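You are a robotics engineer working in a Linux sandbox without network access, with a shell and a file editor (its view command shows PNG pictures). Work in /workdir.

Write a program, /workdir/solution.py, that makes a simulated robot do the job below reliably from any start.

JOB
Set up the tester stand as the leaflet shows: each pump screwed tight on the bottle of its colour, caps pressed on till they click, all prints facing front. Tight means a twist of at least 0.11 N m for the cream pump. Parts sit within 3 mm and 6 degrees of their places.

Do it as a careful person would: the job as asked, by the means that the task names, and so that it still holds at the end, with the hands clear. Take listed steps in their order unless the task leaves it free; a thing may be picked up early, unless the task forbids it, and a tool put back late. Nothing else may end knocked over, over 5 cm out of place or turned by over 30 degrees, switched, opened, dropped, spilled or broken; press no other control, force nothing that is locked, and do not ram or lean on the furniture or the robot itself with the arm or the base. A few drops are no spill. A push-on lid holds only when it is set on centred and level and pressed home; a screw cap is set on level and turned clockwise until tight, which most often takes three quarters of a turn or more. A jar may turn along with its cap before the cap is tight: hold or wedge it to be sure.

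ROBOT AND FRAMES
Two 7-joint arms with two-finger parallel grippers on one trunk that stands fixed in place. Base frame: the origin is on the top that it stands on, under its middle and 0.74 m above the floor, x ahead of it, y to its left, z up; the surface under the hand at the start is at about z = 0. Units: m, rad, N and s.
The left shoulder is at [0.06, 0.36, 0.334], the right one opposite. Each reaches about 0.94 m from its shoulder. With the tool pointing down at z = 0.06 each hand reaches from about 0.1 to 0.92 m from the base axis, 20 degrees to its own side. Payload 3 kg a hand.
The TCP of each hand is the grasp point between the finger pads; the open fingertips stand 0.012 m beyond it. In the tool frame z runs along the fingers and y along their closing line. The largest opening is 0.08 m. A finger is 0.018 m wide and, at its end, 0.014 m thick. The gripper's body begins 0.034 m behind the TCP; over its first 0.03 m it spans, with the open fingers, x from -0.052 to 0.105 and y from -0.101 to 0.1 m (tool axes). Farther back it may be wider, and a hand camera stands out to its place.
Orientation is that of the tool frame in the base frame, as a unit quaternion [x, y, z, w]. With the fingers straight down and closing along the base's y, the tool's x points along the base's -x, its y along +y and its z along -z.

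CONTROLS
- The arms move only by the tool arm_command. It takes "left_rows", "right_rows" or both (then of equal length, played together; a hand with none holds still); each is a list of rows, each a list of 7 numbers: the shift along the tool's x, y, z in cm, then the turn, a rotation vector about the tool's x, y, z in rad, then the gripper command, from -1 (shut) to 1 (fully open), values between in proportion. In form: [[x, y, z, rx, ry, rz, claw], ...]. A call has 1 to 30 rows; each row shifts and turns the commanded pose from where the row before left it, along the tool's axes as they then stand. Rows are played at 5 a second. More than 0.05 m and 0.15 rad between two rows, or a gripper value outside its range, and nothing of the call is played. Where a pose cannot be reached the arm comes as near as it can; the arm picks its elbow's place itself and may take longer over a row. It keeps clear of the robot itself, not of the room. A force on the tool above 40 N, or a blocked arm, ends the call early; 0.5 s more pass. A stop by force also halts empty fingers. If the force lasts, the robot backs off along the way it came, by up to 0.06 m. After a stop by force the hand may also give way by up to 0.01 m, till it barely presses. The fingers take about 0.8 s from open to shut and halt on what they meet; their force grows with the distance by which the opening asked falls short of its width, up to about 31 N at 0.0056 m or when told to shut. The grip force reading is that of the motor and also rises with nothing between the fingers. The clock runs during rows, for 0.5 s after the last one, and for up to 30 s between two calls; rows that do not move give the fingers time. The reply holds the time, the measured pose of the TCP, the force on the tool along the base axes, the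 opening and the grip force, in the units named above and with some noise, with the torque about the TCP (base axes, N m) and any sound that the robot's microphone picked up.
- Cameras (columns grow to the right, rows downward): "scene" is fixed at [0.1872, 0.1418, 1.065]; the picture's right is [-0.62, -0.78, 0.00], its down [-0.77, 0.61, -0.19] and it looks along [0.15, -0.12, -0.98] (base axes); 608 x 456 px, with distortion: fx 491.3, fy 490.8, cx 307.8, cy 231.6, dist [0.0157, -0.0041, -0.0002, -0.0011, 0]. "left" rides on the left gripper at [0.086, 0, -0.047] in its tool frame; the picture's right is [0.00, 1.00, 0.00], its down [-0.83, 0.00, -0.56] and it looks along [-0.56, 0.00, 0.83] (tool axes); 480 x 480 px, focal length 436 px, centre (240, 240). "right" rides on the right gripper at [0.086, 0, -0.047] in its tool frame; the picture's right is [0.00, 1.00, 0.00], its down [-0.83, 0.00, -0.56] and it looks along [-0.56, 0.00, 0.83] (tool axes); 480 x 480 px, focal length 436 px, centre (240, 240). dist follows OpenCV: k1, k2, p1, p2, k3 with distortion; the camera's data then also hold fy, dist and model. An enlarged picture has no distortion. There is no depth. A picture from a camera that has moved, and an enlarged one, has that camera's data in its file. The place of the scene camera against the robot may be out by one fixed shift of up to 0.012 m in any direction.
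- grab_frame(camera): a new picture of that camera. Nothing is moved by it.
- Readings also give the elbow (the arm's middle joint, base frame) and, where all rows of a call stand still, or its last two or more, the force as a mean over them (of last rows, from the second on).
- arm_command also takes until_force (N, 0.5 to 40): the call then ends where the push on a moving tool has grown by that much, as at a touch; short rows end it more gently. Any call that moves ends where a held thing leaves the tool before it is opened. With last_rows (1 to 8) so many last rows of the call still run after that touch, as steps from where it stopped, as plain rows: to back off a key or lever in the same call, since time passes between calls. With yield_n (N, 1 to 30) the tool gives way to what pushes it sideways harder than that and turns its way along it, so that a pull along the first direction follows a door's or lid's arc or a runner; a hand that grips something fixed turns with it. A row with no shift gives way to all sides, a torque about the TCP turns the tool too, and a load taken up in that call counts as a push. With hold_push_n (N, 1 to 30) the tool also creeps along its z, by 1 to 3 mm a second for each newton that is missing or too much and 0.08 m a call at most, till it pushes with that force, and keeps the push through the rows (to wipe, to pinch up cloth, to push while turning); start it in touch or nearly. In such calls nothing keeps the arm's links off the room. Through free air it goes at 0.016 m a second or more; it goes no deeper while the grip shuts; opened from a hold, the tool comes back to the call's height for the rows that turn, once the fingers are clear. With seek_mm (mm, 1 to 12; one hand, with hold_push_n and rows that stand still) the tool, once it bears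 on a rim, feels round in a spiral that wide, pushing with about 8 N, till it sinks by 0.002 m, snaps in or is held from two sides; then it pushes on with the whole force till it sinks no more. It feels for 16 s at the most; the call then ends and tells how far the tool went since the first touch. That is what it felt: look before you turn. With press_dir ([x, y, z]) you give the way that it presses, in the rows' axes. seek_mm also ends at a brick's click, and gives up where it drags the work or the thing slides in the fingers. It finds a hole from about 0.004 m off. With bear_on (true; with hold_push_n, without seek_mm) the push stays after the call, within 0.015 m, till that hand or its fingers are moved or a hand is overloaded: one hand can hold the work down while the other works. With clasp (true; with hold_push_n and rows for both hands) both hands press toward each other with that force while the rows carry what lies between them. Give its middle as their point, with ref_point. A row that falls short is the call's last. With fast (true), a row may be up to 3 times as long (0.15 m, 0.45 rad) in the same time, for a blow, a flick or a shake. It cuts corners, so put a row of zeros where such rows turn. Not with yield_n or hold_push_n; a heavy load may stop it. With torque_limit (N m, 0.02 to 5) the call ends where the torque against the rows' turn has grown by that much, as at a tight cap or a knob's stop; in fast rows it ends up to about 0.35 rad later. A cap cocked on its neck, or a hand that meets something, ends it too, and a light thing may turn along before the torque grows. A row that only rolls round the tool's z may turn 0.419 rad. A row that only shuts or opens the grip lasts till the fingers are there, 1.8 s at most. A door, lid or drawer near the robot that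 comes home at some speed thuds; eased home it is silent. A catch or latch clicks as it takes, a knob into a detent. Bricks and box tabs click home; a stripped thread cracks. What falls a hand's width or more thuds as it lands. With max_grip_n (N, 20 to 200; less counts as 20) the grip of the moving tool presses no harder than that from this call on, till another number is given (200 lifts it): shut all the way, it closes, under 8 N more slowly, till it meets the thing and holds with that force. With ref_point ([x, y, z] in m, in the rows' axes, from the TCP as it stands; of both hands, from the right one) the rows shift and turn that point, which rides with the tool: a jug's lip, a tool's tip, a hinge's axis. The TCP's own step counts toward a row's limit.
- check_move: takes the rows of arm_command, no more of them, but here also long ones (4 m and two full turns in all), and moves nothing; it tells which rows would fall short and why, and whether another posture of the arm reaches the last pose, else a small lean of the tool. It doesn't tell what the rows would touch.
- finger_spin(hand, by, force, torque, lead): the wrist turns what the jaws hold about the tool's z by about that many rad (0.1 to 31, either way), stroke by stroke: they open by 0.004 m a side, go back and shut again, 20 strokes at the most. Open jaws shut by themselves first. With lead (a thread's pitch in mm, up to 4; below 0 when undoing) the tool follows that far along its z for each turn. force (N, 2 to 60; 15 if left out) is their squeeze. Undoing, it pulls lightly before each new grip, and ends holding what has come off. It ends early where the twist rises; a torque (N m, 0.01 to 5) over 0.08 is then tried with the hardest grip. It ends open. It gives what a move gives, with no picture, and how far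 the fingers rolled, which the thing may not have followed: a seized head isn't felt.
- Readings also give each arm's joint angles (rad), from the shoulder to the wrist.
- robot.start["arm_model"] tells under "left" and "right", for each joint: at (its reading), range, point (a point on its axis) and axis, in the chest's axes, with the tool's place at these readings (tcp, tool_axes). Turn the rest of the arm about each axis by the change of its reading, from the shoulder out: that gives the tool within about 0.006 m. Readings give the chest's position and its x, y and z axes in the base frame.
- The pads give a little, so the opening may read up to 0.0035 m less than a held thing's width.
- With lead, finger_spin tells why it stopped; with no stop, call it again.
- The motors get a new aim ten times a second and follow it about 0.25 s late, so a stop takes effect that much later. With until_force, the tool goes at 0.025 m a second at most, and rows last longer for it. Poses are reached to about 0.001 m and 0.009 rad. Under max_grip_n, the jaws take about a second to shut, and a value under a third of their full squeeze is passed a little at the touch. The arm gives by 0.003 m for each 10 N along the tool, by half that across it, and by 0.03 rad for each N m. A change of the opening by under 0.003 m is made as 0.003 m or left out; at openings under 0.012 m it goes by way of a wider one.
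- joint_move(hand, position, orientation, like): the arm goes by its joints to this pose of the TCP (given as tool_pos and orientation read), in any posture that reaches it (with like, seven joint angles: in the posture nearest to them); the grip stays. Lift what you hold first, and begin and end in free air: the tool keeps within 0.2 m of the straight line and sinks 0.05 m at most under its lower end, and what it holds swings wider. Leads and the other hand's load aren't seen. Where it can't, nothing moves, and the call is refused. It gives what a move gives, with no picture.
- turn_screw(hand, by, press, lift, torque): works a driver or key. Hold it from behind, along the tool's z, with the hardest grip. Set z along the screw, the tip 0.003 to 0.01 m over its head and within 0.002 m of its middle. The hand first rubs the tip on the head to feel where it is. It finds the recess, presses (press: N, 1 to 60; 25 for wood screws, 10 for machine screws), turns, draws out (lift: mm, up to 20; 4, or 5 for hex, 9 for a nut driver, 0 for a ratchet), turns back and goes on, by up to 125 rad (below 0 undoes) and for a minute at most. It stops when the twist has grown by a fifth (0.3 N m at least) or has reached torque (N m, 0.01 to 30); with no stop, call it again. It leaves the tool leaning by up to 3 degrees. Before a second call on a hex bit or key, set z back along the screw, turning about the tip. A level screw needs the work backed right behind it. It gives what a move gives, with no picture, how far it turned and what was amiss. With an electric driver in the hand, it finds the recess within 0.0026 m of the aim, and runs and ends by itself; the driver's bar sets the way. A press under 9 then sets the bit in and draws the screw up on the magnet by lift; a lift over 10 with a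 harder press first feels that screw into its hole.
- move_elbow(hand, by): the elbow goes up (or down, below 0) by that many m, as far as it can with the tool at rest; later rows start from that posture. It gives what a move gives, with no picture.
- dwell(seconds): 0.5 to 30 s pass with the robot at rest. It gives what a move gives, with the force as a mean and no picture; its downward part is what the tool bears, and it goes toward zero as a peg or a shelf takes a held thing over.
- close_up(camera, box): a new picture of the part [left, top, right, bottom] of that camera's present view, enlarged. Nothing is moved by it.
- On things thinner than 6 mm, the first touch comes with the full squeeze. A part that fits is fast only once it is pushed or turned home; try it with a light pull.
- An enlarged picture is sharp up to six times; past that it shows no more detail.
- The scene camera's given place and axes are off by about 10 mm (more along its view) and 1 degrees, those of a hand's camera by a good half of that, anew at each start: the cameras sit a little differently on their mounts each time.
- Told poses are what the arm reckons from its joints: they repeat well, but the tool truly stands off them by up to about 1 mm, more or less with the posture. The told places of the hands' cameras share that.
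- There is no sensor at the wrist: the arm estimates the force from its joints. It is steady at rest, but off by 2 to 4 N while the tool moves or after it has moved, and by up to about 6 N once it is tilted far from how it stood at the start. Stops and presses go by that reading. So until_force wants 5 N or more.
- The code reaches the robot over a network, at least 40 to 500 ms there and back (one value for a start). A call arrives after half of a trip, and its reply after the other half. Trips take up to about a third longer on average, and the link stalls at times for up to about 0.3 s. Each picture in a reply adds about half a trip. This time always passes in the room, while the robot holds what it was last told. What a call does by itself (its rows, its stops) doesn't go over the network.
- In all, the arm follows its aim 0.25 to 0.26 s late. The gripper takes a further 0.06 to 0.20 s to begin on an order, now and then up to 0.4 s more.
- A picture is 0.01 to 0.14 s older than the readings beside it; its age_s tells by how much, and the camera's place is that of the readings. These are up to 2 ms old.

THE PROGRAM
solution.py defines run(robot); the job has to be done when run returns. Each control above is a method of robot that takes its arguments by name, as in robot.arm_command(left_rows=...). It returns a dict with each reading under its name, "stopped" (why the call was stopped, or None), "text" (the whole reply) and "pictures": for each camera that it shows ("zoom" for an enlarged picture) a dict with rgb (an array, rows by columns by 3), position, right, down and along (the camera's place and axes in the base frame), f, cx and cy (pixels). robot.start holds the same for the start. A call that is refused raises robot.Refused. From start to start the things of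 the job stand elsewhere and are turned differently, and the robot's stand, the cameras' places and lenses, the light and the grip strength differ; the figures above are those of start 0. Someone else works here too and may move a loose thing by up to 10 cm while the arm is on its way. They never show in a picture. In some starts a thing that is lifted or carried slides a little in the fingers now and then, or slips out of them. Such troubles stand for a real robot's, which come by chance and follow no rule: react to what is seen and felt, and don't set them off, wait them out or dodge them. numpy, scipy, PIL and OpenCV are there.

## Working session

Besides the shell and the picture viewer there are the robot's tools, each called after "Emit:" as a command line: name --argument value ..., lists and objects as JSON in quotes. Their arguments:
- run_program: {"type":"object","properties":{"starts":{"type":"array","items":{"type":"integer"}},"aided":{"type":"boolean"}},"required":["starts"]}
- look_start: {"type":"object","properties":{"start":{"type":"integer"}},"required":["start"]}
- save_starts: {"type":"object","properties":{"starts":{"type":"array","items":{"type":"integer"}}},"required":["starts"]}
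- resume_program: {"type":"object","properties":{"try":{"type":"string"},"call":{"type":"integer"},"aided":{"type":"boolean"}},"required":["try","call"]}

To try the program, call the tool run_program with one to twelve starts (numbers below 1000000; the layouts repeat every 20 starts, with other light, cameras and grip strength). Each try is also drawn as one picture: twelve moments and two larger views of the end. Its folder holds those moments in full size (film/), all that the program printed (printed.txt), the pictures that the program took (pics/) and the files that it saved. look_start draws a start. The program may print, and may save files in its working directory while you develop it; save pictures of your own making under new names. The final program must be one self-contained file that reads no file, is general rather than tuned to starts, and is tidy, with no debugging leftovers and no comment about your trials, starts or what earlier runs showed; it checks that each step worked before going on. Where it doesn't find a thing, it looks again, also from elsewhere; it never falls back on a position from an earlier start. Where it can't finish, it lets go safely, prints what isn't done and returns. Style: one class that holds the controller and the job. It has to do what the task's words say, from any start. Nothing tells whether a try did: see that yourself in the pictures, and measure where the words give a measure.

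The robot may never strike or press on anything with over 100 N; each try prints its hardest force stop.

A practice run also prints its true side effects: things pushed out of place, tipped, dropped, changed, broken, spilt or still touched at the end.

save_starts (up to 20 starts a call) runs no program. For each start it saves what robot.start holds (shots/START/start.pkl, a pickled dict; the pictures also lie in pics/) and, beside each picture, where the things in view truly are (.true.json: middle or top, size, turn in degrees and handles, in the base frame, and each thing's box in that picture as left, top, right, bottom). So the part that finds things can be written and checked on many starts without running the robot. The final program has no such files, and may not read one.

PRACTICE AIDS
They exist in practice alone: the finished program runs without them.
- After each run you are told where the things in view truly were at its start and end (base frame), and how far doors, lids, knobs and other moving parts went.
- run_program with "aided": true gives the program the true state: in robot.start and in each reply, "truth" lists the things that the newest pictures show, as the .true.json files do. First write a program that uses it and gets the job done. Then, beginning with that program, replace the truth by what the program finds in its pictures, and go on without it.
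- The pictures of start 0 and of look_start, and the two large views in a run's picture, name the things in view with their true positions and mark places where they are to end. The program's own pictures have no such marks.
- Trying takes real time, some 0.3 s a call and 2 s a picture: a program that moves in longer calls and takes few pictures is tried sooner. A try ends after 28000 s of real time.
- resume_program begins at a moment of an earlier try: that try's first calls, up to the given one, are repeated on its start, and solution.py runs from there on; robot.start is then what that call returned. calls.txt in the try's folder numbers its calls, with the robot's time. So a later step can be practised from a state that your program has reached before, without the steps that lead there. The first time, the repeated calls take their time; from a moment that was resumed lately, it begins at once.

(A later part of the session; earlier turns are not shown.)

```bash
cd /workdir && cat src/40_job.py
```

```text
    # Finding a thing again

    def middle(self, thing):
        return apply(thing.pose, thing.shape.middle[None])[0]

    def gone(self, thing, views):
        """Whether the pictures show a thing's place without it; if it is there, its pose is refined."""
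        return self.support(thing, views, thing.pose)[1] > 15 and not self.confirm(thing, views)

    def search(self, thing, views=()):
        """Finds a thing that has moved, and whatever moved with it: near its last place, or anywhere."""
        self.lose(thing)
        views, self.floor = list(views), TALLEST if thing.kind == "card" else HIGH - 0.015
        try:
            for leans in () if thing.last_seen is None else ((0, 15), (30, 40), (45, 55)):
                views += self.look_at(thing.last_seen, 0.38, leans=leans)
                if leans[0]:
                    for other in self.things.values():
                        if other.colour and not other.stage and other.pose is not None and self.gone(other, views):
                            self.lose(other)
                    self.take_stock(views)
                    if not self.missing():
                        return
            self.survey()
        finally:
            self.floor = 0.0
        if thing.pose is None:
            raise Setback(f"the {thing.name} was not found")

    def inspect(self, thing):
        """Looks at a thing's faces till it is clear which of them bears its mark."""
        if thing.pose is None:
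            self.search(thing)
        for sides in ((0, 180), (0, -30, 30), (150, 180, 210), (-45, 45), (135, 225)):
            if self.certainty(thing) > 0.8:
                return
            points, normal = MARKS[thing.kind]
            x, y, z = thing.pose[:3, :3] @ normal
            angles = ({"leans": (0, 20)} if abs(z) > 0.7 else
                      {"leans": (50, 35), "headings": np.arctan2(-y, -x) + np.array(sides) * DEGREE})
            views = self.look_at(apply(thing.pose, points).mean(0), 0.2 + thing.shape.size / 2, thing=thing, **angles)
            if self.gone(thing, views):
                self.search(thing, views)
            else:
                self.read_mark(thing, views)

    # Choosing grasps

    @staticmethod
    def grip_width(thing, grasp):
        return np.ptp(thing.shape.boxes[0], axis=0)[abs(grasp[:3, 1]).argmax()]

    @staticmethod
    def across(thing):
        """The level axis of a fallen part along which the fingers can close on it."""
        extent = np.ptp(thing.shape.boxes[0], axis=0)
        return next(axis for axis in (Y, X, UP) if abs(thing.pose[2, :3] @ axis) < 0.72 and extent @ axis < 0.05)

    def grasps(self, thing, goal):
        """Sets of tool poses in a part's frame, with their lean, that take it as it lies and
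        can set it down with the side goal up."""
        kind = HANDLING[thing.kind]
        if upright(thing.pose):
            for lean in kind.pitches:
                higher = tip_depth(lean * DEGREE) - tip_depth(0)
                yield lean, [shift(x * MM - kind.ahead * np.sin(pitch * DEGREE), 0, height * MM + higher)
                             @ pointing(yaw * DEGREE, pitch * DEGREE)
                             for (x, height, yaw), pitch in product(kind.grips, {lean, -lean})]
            return
        across, up, (low, high) = self.across(thing), thing.pose[2, :3], thing.shape.boxes[0]
        up = unit(up - across * (up @ across))
        swing = angle_about(across, up, goal)
        if abs(goal @ across) > 0.5 or abs(swing) > 2.2:
            return
        for lean in (45, 35, 55, 25) if abs(swing) > 0.8 else (0, 20, -20, 35, -35, 50, -50):
            back = about(across, np.copysign(1, swing) * lean * DEGREE) @ up
            point = (low + high) / 2
            for side in {tuple(np.round(up)), tuple(np.round(goal))}:
                half = np.abs(side) @ (high - low) / 2
                lowest = tip_depth(np.arccos(np.clip(back @ side, 0, 1))) + 0.0025 - kind.rests_at * (side[2] > 0)
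                point = point + np.multiply(side, max(half - tip_depth(0), lowest - half))
            yield abs(lean), [frame(point, turn_of(np.column_stack([np.cross(back, line), line, -back])))
                              for line in (across, -across)]

    def rough_grasps(self, thing):
        """Grasps that merely get hold of a thing in an awkward place, the surest first. Each comes
        with the turn that the closing fingers give the thing, and with how far they must open."""
        low, high = thing.shape.boxes[0]
        half, found = (high - low) / 2, []
        for across in np.eye(3)[(abs(thing.pose[2, :3]) < 0.72) & (half < 0.025)]:
            up = unit(thing.pose[2, :3] * (1 - across))
            along = np.eye(3)[(half * (1 - across)).argmax()]
            reach = half @ along - 0.009
            for skew, roll in product((0, -25, 25, -45, 45), (0, -20, 20, -32, 32)):
                twist = spin(z=skew * DEGREE) @ spin(x=roll * DEGREE)
                spare = (half @ across + 0.01 * np.sqrt(1 - twist[1, 1] ** 2)) / twist[1, 1] - half @ across + 0.005
                costs, grasps = [], []
                for pitch, line in product(range(-60, 61, 15), (across, -across)):
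                    back = about(across, pitch * DEGREE) @ up
                    turn = frame(turn=turn_of(np.column_stack([np.cross(back, line), line, -back])))
                    for off, out in product(np.linspace(-reach, reach, int(reach / 0.006) * 2 + 3)[1:-1],
                                            (0.002, 0.007) if thing.shape.round else (0.002, 0.007, 0.013)):
                        costs.append((abs(skew) + abs(roll) + abs(pitch) / 2) / 10 + abs(off) / 0.03 + out / 0.01)
                        grasps.append(shift(*low + half + off * along + out * back) @ turn)
                hand, grasps = self.hand_balls(2 * (half @ across + spare)), np.array(grasps)
                gaps = self.room_gaps(apply(thing.pose @ grasps @ twist, hand[:, :3]), hand[:, 3], floor=0).min(1)
                costs = costs + 500 * np.maximum(0.004 - gaps, 0) + self.random.random(len(gaps))
                found += [(costs[k], grasps[k], grasps[k] @ twist @ inverse(grasps[k]), spare)
                          for k in np.argsort(costs) if gaps[k] > 0.001 and half @ across + spare < OPEN / 2][:12]
        return [choice[1:] for choice in sorted(found, key=lambda choice: choice[0])]

    def carrying_height(self, thing, tool, loaded, over=STRAIGHT):
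        """How far a hand lifts a thing from this tool pose: just till it has room all round,
        so that a fall does little harm. The wide card goes over the other things."""
        heights = (HIGH if thing.kind == "card" else HANDLING[thing.kind].clear) + np.arange(0.01, 0.12, 0.01)
        line = np.array([over(z) @ tool for z in heights])
        gaps = self.room_gaps(apply(line, loaded[:, :3]), loaded[:, 3], [thing]).min(1)
        return heights[np.minimum(gaps, 0.045).argmax()]

    def access(self, arm, thing, pose, grasp, spare, skip=(), taking=False):
        """The best way for an arm to bring a grasp down on a thing in this pose, with the
        fingers so much wider than it; None if there is none. It comes straight down; to take
        the thing, also slanted along the fingers or, into a holder, with a small step."""
        kind, other = HANDLING[thing.kind], self.other(arm)
        opening = self.grip_width(thing, grasp) + 2 * spare
        hand, loaded = self.hand_balls(opening), self.hand_balls(opening, thing, grasp)
        spins = thing.shape.round and abs(pose[2, 2]) > 0.98
        turns = np.array([spin(z=yaw * DEGREE) for yaw in range(0, 360 if spins else 1, 10)])
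        gaps = self.room_gaps(apply(pose @ turns @ grasp, hand[:, :3]), hand[:, 3], [thing, *skip]).min(1)
        bottom, load, ways = apply(pose, thing.shape.corners)[:, 2].min(), loaded[len(hand):], []
        for tier, high in enumerate((max(HIGH - bottom, kind.clear + 0.03), HIGH + 0.035 - bottom, kind.clear)):
            for turn, bent in product(turns[gaps > 0.001], {False, taking}):
                tool = pose @ turn @ grasp
                top = high if tier or taking else min(high, self.carrying_height(thing, tool, loaded))
                over = partial(raised, tool[:3, 2] / min(tool[2, 2], -0.5) if bent and not skip else UP,
                               -0.005 * self.stand.pose[:3, 1] * (bent and bool(skip)))
                line = np.array([over(z) @ tool for z in np.linspace(top, 0, 17)])
                gap, zone = self.hand_gaps(line, hand, [thing, *skip])
                if gap < 0.001 or zone < -0.015 - self.leeway(arm) or self.hand_gaps(line[-1:], HAND)[0] < 0.001:
                    continue
                free = self.room_gaps(apply(line, load[:, :3]), load[:, 3], [thing, *skip], within=0.0)
                scrape = (free[-1].min() - free.min()) * taking
                found = scrape < 0.005 and self.best_posture(arm, line[::4], loaded, [thing],
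                                                             None if other.load else self.parking(other))
                if found:
                    cost = (found[0] + 250 * max(0.012 - min(gap, zone), 0) + 3 * (zone < 0)
                            + 1000 * (scrape + max(0.004 - gap, 0)) + tier / 2 + bent)
                    ways.append(Record(cost=cost, posture=found[1], spot=pose, turn=turn, over=over, top=top,
                                       opening=opening, gap=gap))
            if ways:
                return min(ways, key=lambda way: way.cost)
        return None

    def way_in(self, thing, seat, base, arm, grasp):
        return self.access(arm, thing, seat, grasp, HANDLING[thing.kind].spare, [] if base is self.stand else [base])

    def plan(self, thing, onward, goal=UP):
        """The arm, the grasp and the way down to a thing, or None. onward gives the way to its
        next place, if any, for an arm and a grasp; there it will have the side goal up."""
        plans, held_by = [], []
        if thing.kind in HOLDERS and upright(thing.pose):
            held_by = [self.things[HOLDERS[thing.kind][0]]]
        for lean, grasps in self.grasps(thing, goal):
            for arm, grasp in product(self.arms.values(), grasps):
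                take = self.access(arm, thing, thing.pose, grasp, 0.011, held_by, taking=True)
                if not take or take.gap < 0.006:
                    narrow = self.access(arm, thing, thing.pose, grasp, 0.004, held_by, taking=True)
                    take = narrow if narrow and (not take or narrow.gap > take.gap + 0.001) else take
                give = take and (onward(arm, grasp) if onward else take)
                if give:
                    cost = (take.cost + give.cost + 0.5 * abs(take.posture - give.posture) @ LEVERS
                            + (abs(grasp[0, 3]) + grasp[2, 3] * (thing.kind == "block")) / 0.04
                            + 0.6 * (arm is not self.active) + lean / 12 * upright(thing.pose))
                    plans.append((cost, arm, grasp, take))
            if plans and min(plan[0] for plan in plans) < 5.5 + lean / 8:
                break
        return min(plans, key=lambda plan: plan[0])[1:] if plans else None

    def rough_plan(self, thing, onward):
        """As plan, for a thing that none of the usual grasps reaches."""
        for grasp, turn, spare in self.rough_grasps(thing):
            ways = [(arm, self.access(arm, thing, thing.pose @ turn, grasp, spare, taking=True))
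                    for arm in self.arms.values()]
            for arm, way in sorted((found for found in ways if found[1]), key=lambda found: found[1].cost):
                if onward(arm, grasp):
                    way.turn = turn @ way.turn
                    return arm, grasp, way
        return None

    # Taking and setting down

    def take(self, thing, arm, grasp, way):
        """Picks a thing up, after looking at it from above and from close by."""
        self.take_turn(arm, way.posture)
        self.set_fingers(arm, way.opening)
        views = []
        near = apply(thing.pose, thing.shape.corners)[:, 2].max() - (thing.pose @ grasp)[2, 3] + 0.025
        for height in (way.top, min(near, way.top)):
            if views:
                self.approach(arm, way.over(height) @ thing.pose @ way.turn @ grasp, thing)
            views.append(self.snapshot(arm.hand))
            if self.gone(thing, views[-1:]) or self.gone(thing, views):
                self.lose(thing)
                raise Setback(f"the {thing.name} is no longer where it was seen")
        self.settle(arm, way.over(height) @ thing.pose @ way.turn @ grasp)
        arm.origin, way.spot, self.clicked = way, thing.pose, False
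        self.grip(arm, thing, thing.pose @ way.turn, grasp)
        self.lift(arm, way)

    def grip(self, arm, thing, pose, grasp):
        """Goes down round a thing and closes the fingers on it."""
        self.approach(arm, pose @ grasp, thing)
        self.settle(arm, pose @ grasp)
        for _ in range(2):
            self.set_fingers(arm, 0.0)
            if -0.0037 < self.width(arm) - self.grip_width(thing, grasp) < 0.002:
                break
        else:
            self.lose(thing)
            raise Setback(f"the fingers did not close on the {thing.name}")
        off = inverse(self.tool(arm)) @ pose @ grasp
        arm.load, arm.grasp = thing, grasp @ shift(-off[0, 3], 0, -off[2, 3])
        arm.held_width, arm.firm_grasp = self.width(arm), arm.grasp

    def lift(self, arm, way):
        start = self.tool(arm)
        if self.blocked(arm, way.over(0.03) @ start, force=15):
            thing, arm.load = arm.load, None
            self.lose(thing)
            raise Setback(f"the {thing.name} is stuck")
        height = self.carrying_height(arm.load, start, self.carried_by(arm), way.over)
        self.glide(arm, way.over(min(height, way.top)) @ start)

    def side_view(self, arm):
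        """A list with the other hand's picture of the held part; empty if it cannot see it."""
        other, thing = self.other(arm), arm.load
        if self.active is other:
            return [self.snapshot(other.hand)]
        angles = np.array((0, 20, -20, 40, -40) if thing.kind == "card" else (35, -35, 55, -55)) * DEGREE
        across = np.arctan2(*self.tool(arm)[1::-1, 1])
        return self.look_at(thing.pose[:3, 3], 0.22 + thing.shape.size / 2, [other], leans=(65, 50), thing=thing,
                            headings=across + np.append(angles, angles + np.pi))

    def measure_slide(self, arm, views):
        """Finds how the held part lies in the fingers; a small slide is likelier than a large one."""
        thing, tool, fits = arm.load, self.tool(arm), []
        reaches = (-0.003, -0.002, 0, 0) if thing.kind == "card" else (0.005, 0.003, -0.002, -0.001, 0, 0)
        for aside, down, turn in product((0, -0.005, 0.005), (0, 0.005), np.array((0, -0.008, 0.008)) / thing.shape.size):
            pose = shift(z=-down) @ tool @ frame(aside * X, turn * Y) @ inverse(arm.firm_grasp)
            pose = self.fit(thing, views, pose, IN_HAND, reaches, tool)
            slide = inverse(tool) @ pose @ arm.firm_grasp
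            merit = np.mean([self.merit(thing, [view], pose) for view in views])
            fits.append((merit - length(slide[:3, 3]) / 0.07 - length(turn_of(slide)) / 2, pose))
        score, pose = max(fits, key=lambda fit: fit[0])
        if score < 0.25:
            raise Setback(f"the {thing.name} cannot be made out in the fingers")
        arm.grasp = arm.firm_grasp = inverse(pose) @ tool

    def measure_load(self, arm, base):
        """Measures the held part, and tells where this arm's camera sees the thing under it.
        That camera shows a slide but hardly its extent, and the card only edge-on: then the
        other hand looks from the side."""
        thing, tool, views = arm.load, self.tool(arm), [self.snapshot(arm.hand)]
        seen, firm = self.refit(base, views), tool @ inverse(arm.firm_grasp)
        pose = self.fit(thing, views, firm, LEVEL, (0.004, 0.002, -0.002, -0.0015, -0.001, 0, 0))
        slide = (pose - firm)[:3, 3] @ tool[:3, :3]
        if (thing.kind != "card" and length(slide * [1, 0.5, 1]) < 0.0016
                and self.snugness(thing, views, pose, 0.0005) > 0.5):
            arm.grasp = inverse(pose) @ tool
        else:
            for view in self.side_view(arm):
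                view.error = inverse(self.eye(view)) @ seen @ inverse(self.refit(base, [view])) @ self.eye(view)
                views.append(view)
            self.measure_slide(arm, views)
        thing.pose = self.tool(arm) @ inverse(arm.grasp)
        return seen

    def hover(self, arm, seat, base):
        """Brings the held part down to just over its seat, measuring on the way. Gives the
        way taken and the seat as this arm has to aim at it."""
        thing = arm.load
        for _ in range(4):
            way, planned = self.way_in(thing, seat, base, arm, arm.grasp), arm.grasp
            if not way:
                raise NoWay(f"the {thing.name} cannot be set in as it lies in the fingers")
            self.take_turn(arm, way.posture)
            target = seat @ way.turn
            for height in (way.top, HANDLING[thing.kind].hover):
                self.approach(arm, shift(z=height) @ target @ arm.grasp)
                seen = self.measure_load(arm, base) @ inverse(base.pose) @ seat
                target = shift(*(seen - seat)[:3, 3]) @ seat @ way.turn
                slide = inverse(planned) @ arm.grasp
                if length(slide[:3, 3]) > 0.004 or length(turn_of(slide)) > 0.05:
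                    self.rise(arm, way.top - height)
                    break
            else:
                self.settle(arm, shift(z=height) @ target @ arm.grasp, inverse(arm.grasp)[:3, 3])
                return way, target
        raise Setback(f"the {thing.name} keeps sliding in the fingers")

    def set_in(self, arm, seat, base):
        """Lowers the held part till it rests in its seat. If it catches on the rim, it is lifted
        a little and tried again, and then all round that place."""
        thing, kind = arm.load, HANDLING[arm.load.kind]
        way, target = self.hover(arm, seat, base)
        over_rim = shift(z=kind.rests_at + kind.rim + 0.004)
        self.approach(arm, over_rim @ target @ arm.grasp)
        for aside in np.vstack([circle(0, 0, 2), circle(1.6, 0, 6)]):
            tool = shift(*aside) @ target @ arm.grasp
            self.settle(arm, over_rim @ tool, inverse(arm.grasp)[:3, 3])
            self.glide(arm, shift(z=kind.aim) @ tool, 0.002, touch=8)
            if thing.pose[2, 3] - seat[2, 3] - kind.rests_at < min(kind.rim / 2, 0.005):
                return way
        raise Setback(f"the {thing.name} does not go into its seat")

    def clings(self, arm, thing):
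        """Whether a thing has gone along with one of the opening fingers."""
        views, aside = [self.snapshot(arm.hand)], self.tool(arm)[:3, 1] * (self.width(arm) - arm.held_width) / 2
        stayed, *went = (self.credit(thing, views, shift(*side * aside) @ thing.pose, 0.004) for side in (0, -1, 1))
        return max(went) > max(stayed, 0.3)

    def let_go(self, arm, way):
        """Opens the fingers and rises; gives pictures of the part from close by and from above.
        Fingers to which a light cap clings shut and open again."""
        thing, arm.load, views, start = arm.load, None, [], self.tool(arm)
        for again in range(4):
            if again:
                self.set_fingers(arm, 0.0)
            self.set_fingers(arm, way.opening)
            self.play(arm, [np.zeros(6)] * 2)
            if not (thing and thing.kind == "cap" and self.clings(arm, thing)):
                break
        for height in (0.04, way.top):
            self.glide(arm, way.over(height) @ start)
            views.append(self.snapshot(arm.hand))
        return views

    def set_down(self, arm, way):
        """Sets the held part on a spot, where it has to be looked for afresh."""
        thing, tool = arm.load, way.spot @ way.turn @ arm.grasp
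        self.take_turn(arm, way.posture)
        self.settle(arm, way.over(way.top) @ tool, inverse(arm.grasp)[:3, 3])
        self.approach(arm, way.over(0.03) @ tool)
        self.glide(arm, shift(z=-0.002) @ tool, 0.003, touch=6)
        if self.tool(arm)[2, 3] > tool[2, 3] + 0.012:
            raise Setback(f"the {thing.name} cannot be set down")
        self.let_go(arm, way)
        self.lose(thing)

    # Moving a part that cannot go straight to its seat

    @contextmanager
    def imagining(self, poses):
        """Lets the planner see things, given by name, in other poses."""
        before = {name: self.things[name].pose for name in poses}
        try:
            for name, pose in poses.items():
                self.things[name].pose = pose
            yield
        finally:
            for name, pose in before.items():
                self.things[name].pose = pose

    def free_room(self, thing, poses):
        """How far a thing in each of these poses is from other things, the robot's bases and
        the ends of the table."""
        room = self.room_gaps(apply(poses, thing.shape.corners), 0.0, [thing], within=0.1).min(1)
        places = apply(poses, thing.shape.middle[None])[:, 0] * [1, 1, 0]
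        for base, radius in ((0, 0.14), *((arm.base, 0.17) for arm in self.arms.values())):
            room = np.minimum(room, (length(places - base) - radius) * 0.7)
        x, y, _ = apply(inverse(self.stand.pose), places).T
        return np.minimum.reduce([room, 0.66 - abs(x), y + 0.38, 0.22 - y])

    def free_spots(self, thing, rest):
        """Frames on the table before the stand with room for a thing that lies so, the roomiest first."""
        yaws = (0,) if thing.shape.round and abs(rest[2, 2]) > 0.98 else range(0, 360, 45)
        spots = self.stand.pose @ np.array([frame((x, y, 0), yaw * DEGREE * UP) for x, y, yaw in product(
            np.arange(-0.55, 0.56, 0.05), np.arange(-0.33, 0.13, 0.05), yaws)])
        room = self.free_room(thing, spots @ rest)
        detour = sum(length(spots[:, :3, 3] - other.pose[:3, 3]) for other in (thing, self.stand))
        order = np.argsort(0.04 * detour - room + 0.01 * self.random.random(len(room)))
        return spots[order[room[order] > 0.012]]

    def quarter_turns(self, thing):
        """The sides of a fallen part to turn upward next. A cap may be let go short of that, and tip."""
        if upright(thing.pose):
            return []
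        up = upper_side(thing.pose)
        side = np.cross(self.across(thing), up)
        sides = [UP] if abs(side[2]) > 0.5 else [side, -side]
        if thing.kind == "cap":
            sides += [unit(side + 0.36 * up) for side in sides]
        return [] if thing.kind == "pump" else sides

    def plan_move(self, thing, goal, onward, later, rough):
        """A plan to set a thing down with the side goal up, on a spot from which it can go on
        once the things in later stand as given there; with the way down to that spot."""
        rest = resting(thing.shape, goal)
        spots = self.free_spots(thing, rest)

        @cache
        def leads_on(index):
            with self.imagining({**later, thing.name: spots[index] @ resting(thing.shape, np.round(goal))}):
                return bool(any(self.plan(thing, None, side) for side in self.quarter_turns(thing))
                            or self.plan(thing, onward))

        def way_down(arm, grasp):
            best = None
            for index in np.flatnonzero(length(spots[:, :3, 3] - arm.base) < 0.7)[:100]:
                way = self.access(arm, thing, spots[index] @ rest, grasp, 0.008)
                if way and (not best or way.cost < best.cost - 1) and leads_on(index):
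                    best = way
                if best and best.cost < 4:
                    break
            return best

        plan = self.plan(thing, way_down, goal) or (rough and self.rough_plan(thing, way_down))
        return plan and (*plan, way_down(*plan[:2]))

    def drag_ways(self, thing):
        """Level shifts that take a thing past all others to more room, the best first."""
        low, high = thing.shape.boxes[0]
        body = apply(thing.pose, (low + high) / 2 + 0.42 * (high - low) * np.array(
            list(product(np.linspace(-1, 1, 5), repeat=3))))
        body = body[self.room_gaps(body, 0.0, [thing]) > 0] + 0.002 * UP
        ways = np.concatenate([circle(far, 0, 24) for far in (40, 80, 130, 190, 260)])
        gains = self.free_room(thing, np.array([shift(*way) for way in ways]) @ thing.pose)
        gains -= self.free_room(thing, thing.pose[None])
        return [ways[index] for index in np.argsort(0.15 * length(ways) - gains) if gains[index] > 0.005
                and self.room_gaps(body + np.linspace(0, ways[index], 60)[:, None], 0.0, [thing]).min() > 0]

    def way_up(self, thing, touch):
        """The least gap of shut fingers that leave a thing's top, straight up or slanted, and the pose
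        in which they are then clear of all."""
        hand, height, ways = self.hand_balls(0.0), max(HIGH - touch[2, 3], 0.04), []
        for rise in (UP, touch[:3, 2] / touch[2, 2], UP - 0.5 * self.stand.pose[:3, 1]):
            over = shift(*rise * height) @ touch
            ways.append((min(0.012, *self.hand_gaps(np.linspace(over, touch, 13), hand, [thing])), over))
        return max(ways, key=lambda way: way[0])

    def drag_holds(self, thing):
        """Tool poses that put the shut fingers on a thing's top, as (cost, pose over it, pose), the best first."""
        low, high = thing.shape.boxes[0]
        half, hand, holds = (high - low) / 2, self.hand_balls(0.0), []
        along = np.eye(3)[half.argmax()] * (half.max() - 0.006)
        for part, yaw, pitch in product((0, 0.6, -0.6, 1, -1), range(0, 360, 10), range(-64, 65, 8)):
            top = apply(thing.pose, (low + half + part * along)[None])[0]
            top[2] += (half / (abs(thing.pose[2, :3]) + 1e-9)).min()
            touch = shift(*top) @ touching(yaw * DEGREE, pitch * DEGREE)
            if min(self.hand_gaps(touch[None], hand, [thing])) > 0.002:
                gap, over = self.way_up(thing, touch)
                holds += [(abs(pitch) / 15 + abs(part) - 400 * gap, over, touch)] if gap > 0.002 else []
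        return sorted(holds, key=lambda hold: hold[0] + self.random.random())[:200]

    def plan_drag(self, thing):
        """The arm, its posture and the tool's poses to drag a thing by its top: over it, on it,
        at the way's end and over that. None if there is no such way."""
        hand, holds = self.hand_balls(0.0), self.drag_holds(thing)
        for way in self.drag_ways(thing)[:40]:
            plans = []
            for cost, over, touch in holds:
                end = shift(*way) @ touch
                if len(plans) < 6 and min(self.hand_gaps(np.linspace(touch, end, 16), hand, [thing])) > 0.002:
                    gap, away = self.way_up(thing, end)
                    poses = [over, touch, end, away]
                    line = np.linspace(poses[:-1], poses[1:], 3, endpoint=False, axis=1).reshape(-1, 4, 4)
                    for arm in self.arms.values() if gap > 0.002 else ():
                        found = self.best_posture(arm, line, hand, [thing], self.parking(self.other(arm)))
                        plans += [(found[0] + cost, arm, found[1], poses)] if found else []
            if plans:
                return min(plans, key=lambda plan: plan[0])[1:]
        return None

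    def drag(self, thing, arm, posture, poses):
        """Presses lightly on a thing with shut fingers and draws it along."""
        over, touch, end, away = poses
        self.take_turn(arm, posture)
        self.set_fingers(arm, 0.0)
        self.lose(thing)
        near = shift(*unit((over - touch)[:3, 3]) * 0.006) @ touch
        self.approach(arm, near)
        self.settle(arm, near)
        if not self.glide(arm, touch + (touch - near), 0.0005, touch=6):
            raise Setback(f"the fingers do not feel the {thing.name}")
        thing.last_seen = thing.last_seen + (end - touch)[:3, 3] / 2
        end[2, 3] = self.tool(arm)[2, 3]
        press = [np.append(-0.0005 * touch[2, :3], np.zeros(3))] * 5
        try:
            self.play(arm, press + self.steps_to(arm, end, 0.005), until_force=25)
        finally:
            arm.above = self.way_up(thing, self.tool(arm))[1]
        self.glide(arm, arm.above)

    def relocate(self, thing, onward, later):
        """Turns a thing toward upright, or else carries or drags it to a better spot."""
        loose, same = thing.kind not in HOLDERS or not upright(thing.pose), upper_side(thing.pose)
        for goal in (*self.quarter_turns(thing), same) if loose else ():
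            plan = self.plan_move(thing, goal, onward, later, rough=goal is same)
            if plan:
                arm, grasp, way, way_down = plan
                self.take(thing, arm, grasp, way)
                return self.set_down(arm, way_down)
        plan = loose and self.plan_drag(thing)
        if not plan:
            self.lose(thing)
            raise NoWay(f"no arm can move the {thing.name}")
        return self.drag(thing, *plan)

    def fetch(self, thing, onward):
        """Picks a thing up so that it can go to its seat; gives the arm that holds it."""
        for _ in range(5):
            self.inspect(thing)
            plan = self.certainty(thing) > 0.2 and self.plan(thing, onward)
            if plan:
                self.take(thing, *plan)
                return plan[0]
            self.relocate(thing, onward, {})
        raise Setback(f"the {thing.name} does not come to lie as it is needed")
```

```bash
cd /workdir && cat src/50_steps.py src/90_run.py && sed -n 244,466p src/30_vision.py
```

```text
    # The steps of the leaflet

    @staticmethod
    def first_rest(thing):
        """Where a part comes to rest in its seat, before it is screwed or pressed home."""
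        return thing.seat @ shift(z=HANDLING[thing.kind].rests_at)

    @staticmethod
    def in_place(thing, pose, tilt=1.8):
        if thing.seat is None or pose is None:
            return False
        off = inverse(thing.seat) @ pose
        return (length(off[:2, 3]) < 0.004 and -0.003 < off[2, 3] < HANDLING[thing.kind].rests_at + 0.003
                and tilt_of(off) < tilt * DEGREE and (thing.shape.round or abs(yaw_of(off)) < 5 * DEGREE))

    def check_seat(self, thing, views, seat):
        """Sees that a part that was let go stands upright where it should."""
        thing.pose = seat
        if thing.kind == "card":
            seen = self.refit(self.stand, views) @ inverse(self.stand.pose)
            pose = self.refined(thing, views, seen @ seat)
        else:
            seen, pose = np.eye(4), self.refit(thing, views, (0.002, 0.002, 1e-6, 1e-6, 1e-6, 0.03))
        thing.pose = inverse(seen) @ pose
        coloured = thing.kind == "pump" or self.credit(thing, views, pose) > 0.2  # a pump has its bottle's colour
        if self.snugness(thing, views, pose, EDGE_ERROR) < 0.62 or not coloured:
            self.lose(thing)
        if not self.in_place(thing, thing.pose):
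            thing.stage = 0
            raise Setback(f"the {thing.name} does not sit in its place")
        thing.pose = seat

    def straighten(self, card):
        """Rights a card that leans in its slot, by shutting the fingers on its top."""
        with self.imagining({card.name: card.seat}):
            plan = self.plan(card, None)
        if not plan:
            raise NoWay("no hand can right the card")
        arm, grasp, way = plan
        self.take_turn(arm, way.posture)
        self.set_fingers(arm, way.opening)
        seen = self.refit(self.stand, [self.snapshot(arm.hand)]) @ inverse(self.stand.pose)
        way.opening = self.grip_width(card, grasp) + 2 * HANDLING["card"].spare
        self.approach(arm, way.over(0.035) @ seen @ card.seat @ grasp, card)
        self.grip(arm, card, seen @ card.seat, grasp)
        self.check_seat(card, self.let_go(arm, way), card.seat)

    def install(self, thing, base, entry=np.eye(4)):
        """Brings a part to its seat on a base, which it enters in the pose entry."""
        arm = next((arm for arm in self.arms.values() if arm.load is thing), None)
        if not arm:
            self.inspect(thing)
            if self.in_place(thing, thing.pose):
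                return
            if thing.kind == "card" and self.in_place(thing, thing.pose, tilt=5):
                self.straighten(thing)
                return
            arm = self.fetch(thing, partial(self.way_in, thing, thing.seat @ entry, base))
        views = self.let_go(arm, self.set_in(arm, thing.seat @ entry, base))
        self.check_seat(thing, views, self.first_rest(thing))

    def plan_press(self, cap):
        """The arm, the tool's pose and the way that put the shut fingers' lowest edge on a cap."""
        for lean in (0, 15, 30, 45):
            plans = []
            for arm, pitch in product(self.arms.values(), {lean, -lean}):
                touch = shift(z=cap.shape.boxes[0, 1, 2]) @ touching(0, pitch * DEGREE)
                way = self.access(arm, cap, cap.pose, touch, -self.grip_width(cap, touch) / 2)
                if way:
                    plans.append((way.cost + 1.5 * (arm is not self.active), arm, cap.pose @ way.turn @ touch, way))
            if plans:
                return min(plans, key=lambda plan: plan[0])[1:]
        raise NoWay("no hand can press the cap")

    def press_home(self, cap):
        """Presses a cap down with shut fingers, a little at a time, till it clicks."""
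        if not self.clicked:
            arm, touch, way = self.plan_press(cap)
            self.take_turn(arm, way.posture)
            self.set_fingers(arm, 0.0)
            self.approach(arm, shift(z=0.015) @ touch, cap)
            self.settle(arm, shift(z=0.015) @ touch)
            self.glide(arm, shift(z=0.002) @ touch, 0.005, touch=8)
            for _ in range(22):
                if self.clicked or self.readings[f"{arm.hand}_contact_force"][2] > 35:
                    break
                self.play(arm, [np.append(-0.001 * touch[2, :3], np.zeros(3))])
            self.glide(arm, shift(z=way.top) @ touch)
        if not self.clicked:
            self.lose(cap)
            raise Setback("a cap did not click")
        cap.pose = cap.seat

    def plan_strokes(self, pump):
        """The arm, its posture over a pump, and the arc through which the hand can turn there."""
        grip, step = pump.seat @ shift(z=HANDLING["pump"].grips[0][1] * MM), 10 * DEGREE
        bottle, hand = self.things[f"{pump.colour} bottle"], self.hand_balls(ROUND_COLLAR)
        poses = np.array([shift(*grip[:3, 3]) @ pointing(-index * step) for index in range(36)])
        heights = np.array([shift(z=z) for z in (0, 0.03, 0.06)])
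        gaps = np.array([min(self.hand_gaps(heights @ pose, hand, [pump, bottle])) for pose in poses])
        plans = []
        for arm, first in product(self.arms.values(), range(0, 36, 2)):
            free = np.cumprod(np.roll(gaps, -first) > 0.004).sum()
            arc, sense = min(STROKE, (free - 2) * step), -np.sign(arm.base[1])

            def lack(postures):
                end = postures[:, 6] + sense * arc
                return 20 * np.maximum(np.maximum(arm.limits[6, 0] - end, end - arm.limits[6, 1]) + 0.45, 0)

            line = [shift(z=z) @ poses[first] for z in (0.08, 0.04, 0)]
            found = arc > 0.3 and self.best_posture(arm, line, hand, [], self.parking(self.other(arm)), lack)
            if found:
                plans.append((found[0] + 8 / arc + 0.6 * (arm is not self.active), arm, found[1], line[-1], arc))
        if not plans:
            raise NoWay(f"no hand can turn the {pump.name}")
        return min(plans, key=lambda plan: plan[0])[1:]

    def tighten(self, pump):
        """Screws a pump down stroke by stroke, till the twist rises."""
        arm, posture, lowest, arc = self.plan_strokes(pump)
        self.take_turn(arm, posture)
        self.set_fingers(arm, ROUND_COLLAR)
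        lowest[:2, 3] = self.refit(pump, [self.snapshot(arm.hand)])[:2, 3]
        above, lead = pump.pose[2, 3] - pump.seat[2, 3], PITCH_OF_THREAD * MM / (2 * np.pi)
        self.approach(arm, shift(z=above) @ lowest, pump)
        for _ in range(int(24 / arc)):
            self.settle(arm, shift(z=max(above, arc * lead)) @ lowest)
            reply = self.call("finger_spin", hand=arm.hand, by=arc, force=20, torque=TWIST, lead=PITCH_OF_THREAD)
            above = max(above - reply["fingers rolled"] * lead, 0)
            pump.pose = pump.seat @ shift(z=above)
            tight = "torque" in (reply["stopped"] or "")
            self.set_fingers(arm, ROUND_COLLAR)
            if tight:
                break
            back = turn_of(inverse(self.tool(arm)) @ lowest)[2]
            self.play(arm, [np.array([0, 0, 0, 0, 0, back / 7])] * 7)
        self.check_seat(pump, self.let_go(arm, Record(opening=ROUND_COLLAR, top=0.08, over=STRAIGHT)), pump.seat)
        if not tight:
            raise Setback(f"the {pump.name} does not come tight")

    def prepare(self, stand):
        """Finds the stand, calibrates the hands' cameras on it and surveys the table."""
        self.find_stand()
        arms = sorted(self.arms.values(), key=lambda arm: -length(arm.base - stand.pose[:3, 3]))
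        self.survey([view for arm in arms for view in self.calibrate(arm)])
        self.floor = 0.0

    def free_block(self, stand):
        """Moves the price block now if the filled stand would leave no way to fetch it."""
        block = self.things["block"]
        onward = partial(self.way_in, block, block.seat @ BLOCK_LEAN, stand)
        later = {name: thing.seat for name, thing in self.things.items() if thing.kind in ("bottle", "pump", "cap")}
        for _ in range(8):
            self.inspect(block)
            with self.imagining(later):
                if self.certainty(block) > 0.2 and upright(block.pose) and self.plan(block, onward):
                    return
            try:
                self.relocate(block, onward, later)
            except NoWay:
                return

    def review(self):
        """Looks at the finished stand from the front; names the parts that do not look right."""
        views = self.look_at(self.stand.pose[:3, 3] + 0.08 * UP, 0.4, leans=(55, 45), thing=self.stand,
                             headings=yaw_of(self.stand.pose) + np.array((90, 70, 110, 50, 130)) * DEGREE)
        return [f"the {thing.name} as the leaflet shows it" for thing in self.things.values() for view in views
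                if thing.kind in MARKS and (self.snugness(thing, views, thing.seat, MM) < 0.4
                                            or self.mark_shows(thing, view, thing.seat) < -0.35)]

    def steps(self):
        """The leaflet's steps: what each achieves, for which thing, the stage that the thing
        has then reached, and how."""
        things = self.things

        def step(aim, name, stage, action, *details):
            return Record(aim=aim, thing=things[name], stage=stage, tries=0,
                          action=partial(action, things[name], *details))

        steps = [step("a survey of the table", "stand", 1, self.prepare),
                 step("a clear way to the price block", "stand", 2, self.free_block)]
        steps += [step(f"the {colour} bottle in its socket", f"{colour} bottle", 1, self.install, self.stand)
                  for colour in COLOURS]
        for colour in COLOURS:
            pump = f"{colour} pump"
            steps += [step(f"the {pump} on its bottle", pump, 1, self.install, things[f"{colour} bottle"]),
                      step(f"the {pump} screwed tight", pump, 2, self.tighten)]
        for number, colour in enumerate(COLOURS, 1):
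            steps += [step(f"a cap on the {colour} pump", f"cap {number}", 1, self.install, things[f"{colour} pump"]),
                      step(f"the {colour} pump's cap pressed home", f"cap {number}", 2, self.press_home)]
        return steps + [step("the price block in its slot", "block", 1, self.install, self.stand, BLOCK_LEAN),
                        step("the card in its slot", "card", 1, self.install, self.stand)]

    # Keeping going

    def back_out(self):
        """Takes each hand back up the way it came; an empty one opens a little first."""
        for arm in self.arms.values():
            if arm.above is not None and length((arm.above - self.tool(arm))[:3, 3]) > 0.01:
                if not arm.load:
                    self.set_fingers(arm, max(arm.opening, self.width(arm) + 0.008))
                self.glide(arm, arm.above)

    def put_back(self, keep=None):
        """Returns what the hands hold to where it was taken, but for the thing to keep."""
        for arm in self.arms.values():
            if arm.load and arm.load is not keep:
                self.set_down(arm, arm.origin)

    def attempt(self, step):
        """Tries a step once. A part that keeps failing to go in is taken afresh now and then."""
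        step.tries += 1
        try:
            self.put_back(step.thing if step.tries % 4 else None)
            step.action()
            step.thing.stage = step.stage
        except (Setback, self.robot.Refused) as setback:
            print(f"Setback: {setback}.")
            with suppress(Setback, self.robot.Refused):
                self.back_out()

    def withdraw(self):
        """Frees the hands and takes them away from the work."""
        with suppress(Setback, self.robot.Refused):
            self.put_back()
        for arm in self.arms.values():
            with suppress(Setback, self.robot.Refused):
                if arm.load:
                    self.glide(arm, shift(z=-self.tool(arm)[2, 3]) @ self.tool(arm), 0.005, touch=6)
                    self.let_go(arm, Record(opening=self.width(arm) + 0.016, top=HIGH, over=STRAIGHT))
                if self.stand.stage:
                    self.travel(arm, self.parking(arm))

    def work(self):
        """Does the job, and tells what is left undone."""
        steps = self.steps()
        while (undone := [step for step in steps if step.thing.stage < step.stage]) and undone[0].tries < TRIES:
            self.attempt(undone[0])
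        faults = [step.aim for step in undone]
        with suppress(Setback, self.robot.Refused):
            faults = faults or self.review()
        self.withdraw()
        return faults


def run(robot):
    undone = TesterStandJob(robot).work()
    print(f"Not done: {'; '.join(undone)}." if undone else "The tester stand is set up.")
        inward = -(normals * (pixels - view.centre) / view.focal).sum(1)
        return points, np.column_stack([normals, inward]), offsets * pixel, spread, clear

    def fit(self, thing, views, pose, freedom, reaches, origin=None, calibrate=False):
        """Moves a pose till the model lies on the pictures' edges. freedom tells how far it
        may shift and turn (m, rad): about its middle, or in the frame origin. With
        calibrate, the camera's place on its mount and the arm's error in each picture are
        fitted as well."""
        axes = np.eye(3) if origin is None else origin[:3, :3]
        if calibrate:
            freedom = np.concatenate([freedom, MOUNT_ERROR, *[ARM_ERROR] * len(views)])
        stiffness, moved = 1 / np.square([*freedom, EDGE_ERROR]), np.zeros(len(freedom) + 1)
        for reach in reaches:
            pivot = apply(pose, thing.shape.middle[None])[0] if origin is None else origin[:3, 3]
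            rows = []
            for view in views:
                found = self.edge_errors(view, thing, pose, reach)
                if found is None:
                    continue
                points, push, error, spread, clear = found
                eye = self.eye(view)
                way, seen = push @ eye[:3, :3].T, (points - eye[:3, 3]) @ eye[:3, :3]
                slopes = [way @ axes, np.cross(points - pivot, way) @ axes]
                if calibrate:
                    own = -np.column_stack([push, np.cross(seen, push)])
                    slopes += [own] + [own * (other is view) for other in views]
                weight = clear * min(1, 60 / len(points))
                rows.append(np.column_stack([error, spread, weight, *slopes, np.ones(len(points))]))
            if not rows:
                continue
            rows = np.concatenate(rows)
            (error, spread, clear), slopes = rows[:, :3].T, rows[:, 3:]
            step = np.zeros(len(moved))
            for looseness in (4, 2, 1.5, 1.5, 1.5):
                weight = clear / (spread ** 2 + ((error - slopes @ step) / looseness) ** 2)
                step = np.linalg.solve((slopes.T * weight) @ slopes + np.diag(stiffness),
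                                       (slopes.T * weight) @ error - stiffness * moved)
            moved[:-1] += step[:-1]
            pose = frame(pivot + axes @ step[:3], axes @ step[3:6]) @ shift(*-pivot) @ pose
            if calibrate:
                mount, *errors = (frame(*part) for part in step[6:-1].reshape(-1, 2, 3))
                self.mount[views[0].camera] = self.mount[views[0].camera] @ mount
                for view, error in zip(views, errors):
                    view.error = view.error @ error
        return pose

    def snugness(self, thing, views, pose, slack=0.0):
        """The share of a model's edges that lie right on edges in the pictures."""
        scores = []
        for *_, error, spread, clear in filter(None, (self.edge_errors(view, thing, pose, 0) for view in views)):
            error = error - np.clip(np.median(error), -EDGE_ERROR, EDGE_ERROR)
            scores.append(clear * np.exp(-(error / (2 * spread + slack)) ** 2))
        return sum(map(sum, scores)) / (sum(map(len, scores)) + 5)

    def refit(self, thing, views, freedom=(0.002, 0.002, 1e-6, 1e-6, 1e-6, 0.004)):
        """The pose, within a few millimetres of the known one, that fits some pictures best."""
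        fits = [self.fit(thing, views, shift(x, y) @ thing.pose, freedom, (-0.0015, -0.001, 0, 0))
                for x, y in product((0, -0.002, 0.002), repeat=2)]
        return max(fits, key=lambda pose: self.snugness(thing, views, pose)
                   * np.exp(-(length(pose[:3, 3] - thing.pose[:3, 3]) / 0.007) ** 2))

    def support(self, thing, views, pose, slack=0.002):
        """The share of the outline where the thing's colour ends, and how many points show.
        The card has no one colour, so any sharp edge counts for it."""
        total = count = 0
        for view in views:
            points, normals = self.outline(view, thing, pose, thing.kind != "card")
            if len(points):
                pixels, depth = self.project(view, points)
                step = normals * np.maximum(2.0, slack * view.focal[0] / depth)[:, None]
                if thing.kind == "card":
                    offsets, clear = self.sharp_edges(view, pixels, normals, 4)
                    total += (clear * (abs(offsets) < 1.5)).sum()
                else:
                    deep, inside, outside = (self.share(view, thing.colour, pixels + way * step) for way in (-2, -1, 1))
                    total += (np.maximum(deep, inside) - outside).sum()
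                count += len(points)
        return total / max(count, 1), count

    # Finding things

    def blobs(self, thing, view, height):
        """Pixels where a patch of the thing's colour and size shows, with how well its size fits."""
        mask = ((self.mask(view, thing.colour) > 127) & (self.robot_depths(view) > 5)).astype(np.uint8)
        for other in self.things.values():
            known = other.pose is not None and other is not thing and other is not self.stand
            for hull in other.shape.hulls if known else ():
                pixels, depth = self.project(view, apply(other.pose, hull))
                if depth.min() > 0.03:
                    cv2.fillConvexPoly(mask, cv2.convexHull(pixels.astype(np.int32)), 0)
        mask = cv2.morphologyEx(mask, cv2.MORPH_OPEN, np.ones((3, 3), np.uint8))
        mask = cv2.morphologyEx(mask, cv2.MORPH_CLOSE, np.ones((7, 7), np.uint8))
        _, _, stats, centres = cv2.connectedComponentsWithStats(mask)
        places = self.point_at(view, centres[1:], height)
        depths = self.project(view, places)[1]
        share = stats[1:, cv2.CC_STAT_AREA] * (depths / view.focal[0]) ** 2 / thing.shape.area
        keep = (share > 0.2) & (share < 3) & (length(places[:, :2]) < 1.1)
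        keep &= self.visible(view, places, thing) & (self.room_gaps(places, 0.0, [thing]) > 0.002)
        return [(min(part, 1 / part), view, pixel) for part, pixel in zip(share[keep], centres[1:][keep])]

    def guesses(self, thing, views, level):
        """Sets of poses that a thing may have at one place, the likelier places first. It lies
        at this level over the table."""
        holder, places = HOLDERS.get(thing.kind, (None, ()))
        if holder and self.things[holder].pose is not None and not level:
            yield [self.things[holder].pose @ place for place in places]
        if thing.last_seen is not None and thing.seat is not None and not level:
            yield [self.first_rest(thing)]
        rests = [shift(z=level) @ resting(thing.shape, up) for up in thing.shape.rests]
        heights = [apply(rest, thing.shape.middle[None])[0, 2] for rest in rests]
        found = [blob for view in views if rests for blob in self.blobs(thing, view, heights[0])]
        for _, view, pixel in sorted(found, key=lambda blob: -blob[0])[:10]:
            reach, poses = min(thing.shape.size / 8, 0.025), []
            asides = [np.zeros(3), *(circle(50, 0, 6) if thing is self.stand else ())]
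            for rest, height in zip(rests, heights):
                place = self.point_at(view, pixel, height) * [1, 1, 0]
                yaws = np.linspace(0, 2 * np.pi, thing.shape.turns if upright(rest) else 9, endpoint=False)
                fits = [self.fit(thing, [view], frame(place + aside, yaw * UP) @ rest, LOOSE,
                                 (reach, reach / 2, reach / 3)) for aside, yaw in product(asides, yaws)]
                poses += sorted(fits, key=lambda pose: -self.credit(thing, [view], pose, reach / 4))[:1 + len(asides)]
            yield poses

    def credit(self, thing, views, pose, slack=0.002):
        """The support of a pose, less where little of it shows."""
        share, count = self.support(thing, views, pose, slack)
        return share * count / (count + 10)

    def merit(self, thing, views, pose):
        """How well a pose agrees with both the colours and the edges, from 0 to 1."""
        return (self.credit(thing, views, pose) + self.snugness(thing, views, pose, EDGE_ERROR)) / 2

    def refined(self, thing, views, pose, freedom=NEAR):
        """A pose fitted from up to a centimetre off. The card can only lean in its slot."""
        if thing.kind != "card":
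            return self.fit(thing, views, pose, freedom, (0.008, 0.005, 0.003, -0.002, 0, 0))
        fits = [self.fit(thing, views, pose @ spin(x=lean), LEANING, (-0.002, -0.0015, -0.001, 0, 0), pose)
                for lean in np.linspace(-2.5, 2.5, 5) * DEGREE]
        return max(fits, key=lambda fit: self.snugness(thing, views, fit, EDGE_ERROR))

    def has_room(self, thing, pose):
        """Whether a thing in this pose sits in its seat, or its core keeps out of all other things."""
        low, high = thing.shape.boxes[0]
        core = (low + high) / 2 + 0.35 * (high - low) * np.array(list(product((-1, 0, 1), repeat=3)))
        return self.in_place(thing, pose) or self.room_gaps(apply(pose, core), 0.0, [thing], floor=0).min() > 0

    def best_views(self, thing, views, pose):
        """The few pictures that show most of a thing; a corner alone fits many things."""
        return sorted(views, key=lambda view: -len(self.outline(view, thing, pose)[0]))[:3]

    def locate(self, thing, views):
        """Looks for a thing all over some pictures; tells whether it was found. Once it has
        been lost, it may have either end up, or lie askew on something."""
        best, found, thing.pose, lost = 0.0, None, None, thing.last_seen is not None
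        for level in (0, 0.008, 0.025):
            for poses in self.guesses(thing, views, level):
                for pose in poses:
                    some = self.best_views(thing, views, pose)
                    for reach in (0.02, 0.015, 0.01, 0.006) if level else ():
                        pose = self.fit(thing, some, pose, ASKEW, (reach, reach))
                    pose = self.refined(thing, some, pose, ASKEW if level else NEAR)
                    merit = self.merit(thing, some, pose) - 0.05 * (not upright(pose)) - 0.1 * (level > 0)
                    if merit > best and self.credit(thing, some, pose) > 0.42 and self.has_room(thing, pose):
                        best, found = merit, pose
                if best > 0.75:
                    break
            if best > 0.65 or not lost:
                break
        thing.pose = found if best > 0.52 * lost else None
        thing.votes = np.array([0.0 if lost or upright(twin) else -10.0 for twin in thing.shape.twins])
        return thing.pose is not None

    def confirm(self, thing, views):
        """Refines a thing's pose where it was last seen; tells whether it is still there.
        The card's place is that of its rest, which shows from all sides."""
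        pose, rest = thing.pose, self.things["rest"]
        if thing.kind == "card" and rest.pose is not None and length((pose - rest.pose)[:3, 3]) < 0.03:
            if not self.confirm(rest, views):
                return False
            pose = rest.pose @ HOLDERS["card"][1][0] @ spin(z=np.pi * (pose[:3, 0] @ rest.pose[:3, 0] < 0))
        fitted = self.refined(thing, views, pose)
        there = self.credit(thing, views, fitted) > (0.15 if self.snugness(thing, views, fitted, EDGE_ERROR) > 0.45 else 0.4)
        if there:
            thing.pose = pose if thing.kind == "card" else fitted
        return there

    def read_mark(self, thing, views):
        """Turns a thing's pose into the twin of it whose print or opening the pictures show."""
        if thing.kind in MARKS:
            twins = thing.shape.twins
            thing.votes += [sum(self.mark_shows(thing, view, thing.pose @ twin) for view in views) for twin in twins]
            best = thing.votes.argmax()
            thing.pose, thing.votes = thing.pose @ twins[best], thing.votes[np.arange(len(twins)) ^ best]

    @staticmethod
    def certainty(thing):
        return thing.votes[0] - thing.votes[1:].max(initial=-10)

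    def mark_shows(self, thing, view, pose):
        """Up to 1 where the mark shows as the pose has it, down to -1 where it does not."""
        points, normal = apply(pose, MARKS[thing.kind][0]), pose[:3, :3] @ MARKS[thing.kind][1]
        way = self.eye(view)[:3, 3] - points.mean(0)
        facing = unit(way) @ normal
        shown = self.visible(view, points, thing)
        if facing < 0.2 or shown.mean() < 0.5:
            return 0.0
        pixels = self.project(view, points)[0]
        tones = self.tone(view, pixels)
        if thing.kind == "bottle":  # a white label
            label = np.median(tones[shown], 0)
            marked = ramp(label.min() / label.max(), 0.65, 0.85)
        elif thing.kind == "cap":  # a dark hollow within the rim
            edge, hollow = np.median(tones[:, 1].reshape(2, -1), axis=1)
            marked = ramp(1 - hollow / edge, 0.08, 0.25)
        elif thing.kind == "block":  # fine lettering in the upper rows alone
            rows = tones[:, 1].reshape(-1, 6)
            fine, coarse = (gaussian_filter1d(rows, blur, axis=0) for blur in (0.8, 4))
            ink = (abs(fine - coarse) / coarse.max(1, keepdims=True))[shown.reshape(-1, 6).mean(1) > 0.4]
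            marked = ramp(np.median(ink[:, 3:]) - np.median(ink[:, :3]), 0.004, 0.02)
        else:  # a coloured band
            marked = ramp(self.share(view, thing.colour, pixels[shown]).mean(), 0.1, 0.4)
        return (2 * marked - 1) * shown.mean() * ramp(facing * 0.3 / length(way), 0.12, 0.6)

    # Looking about
```

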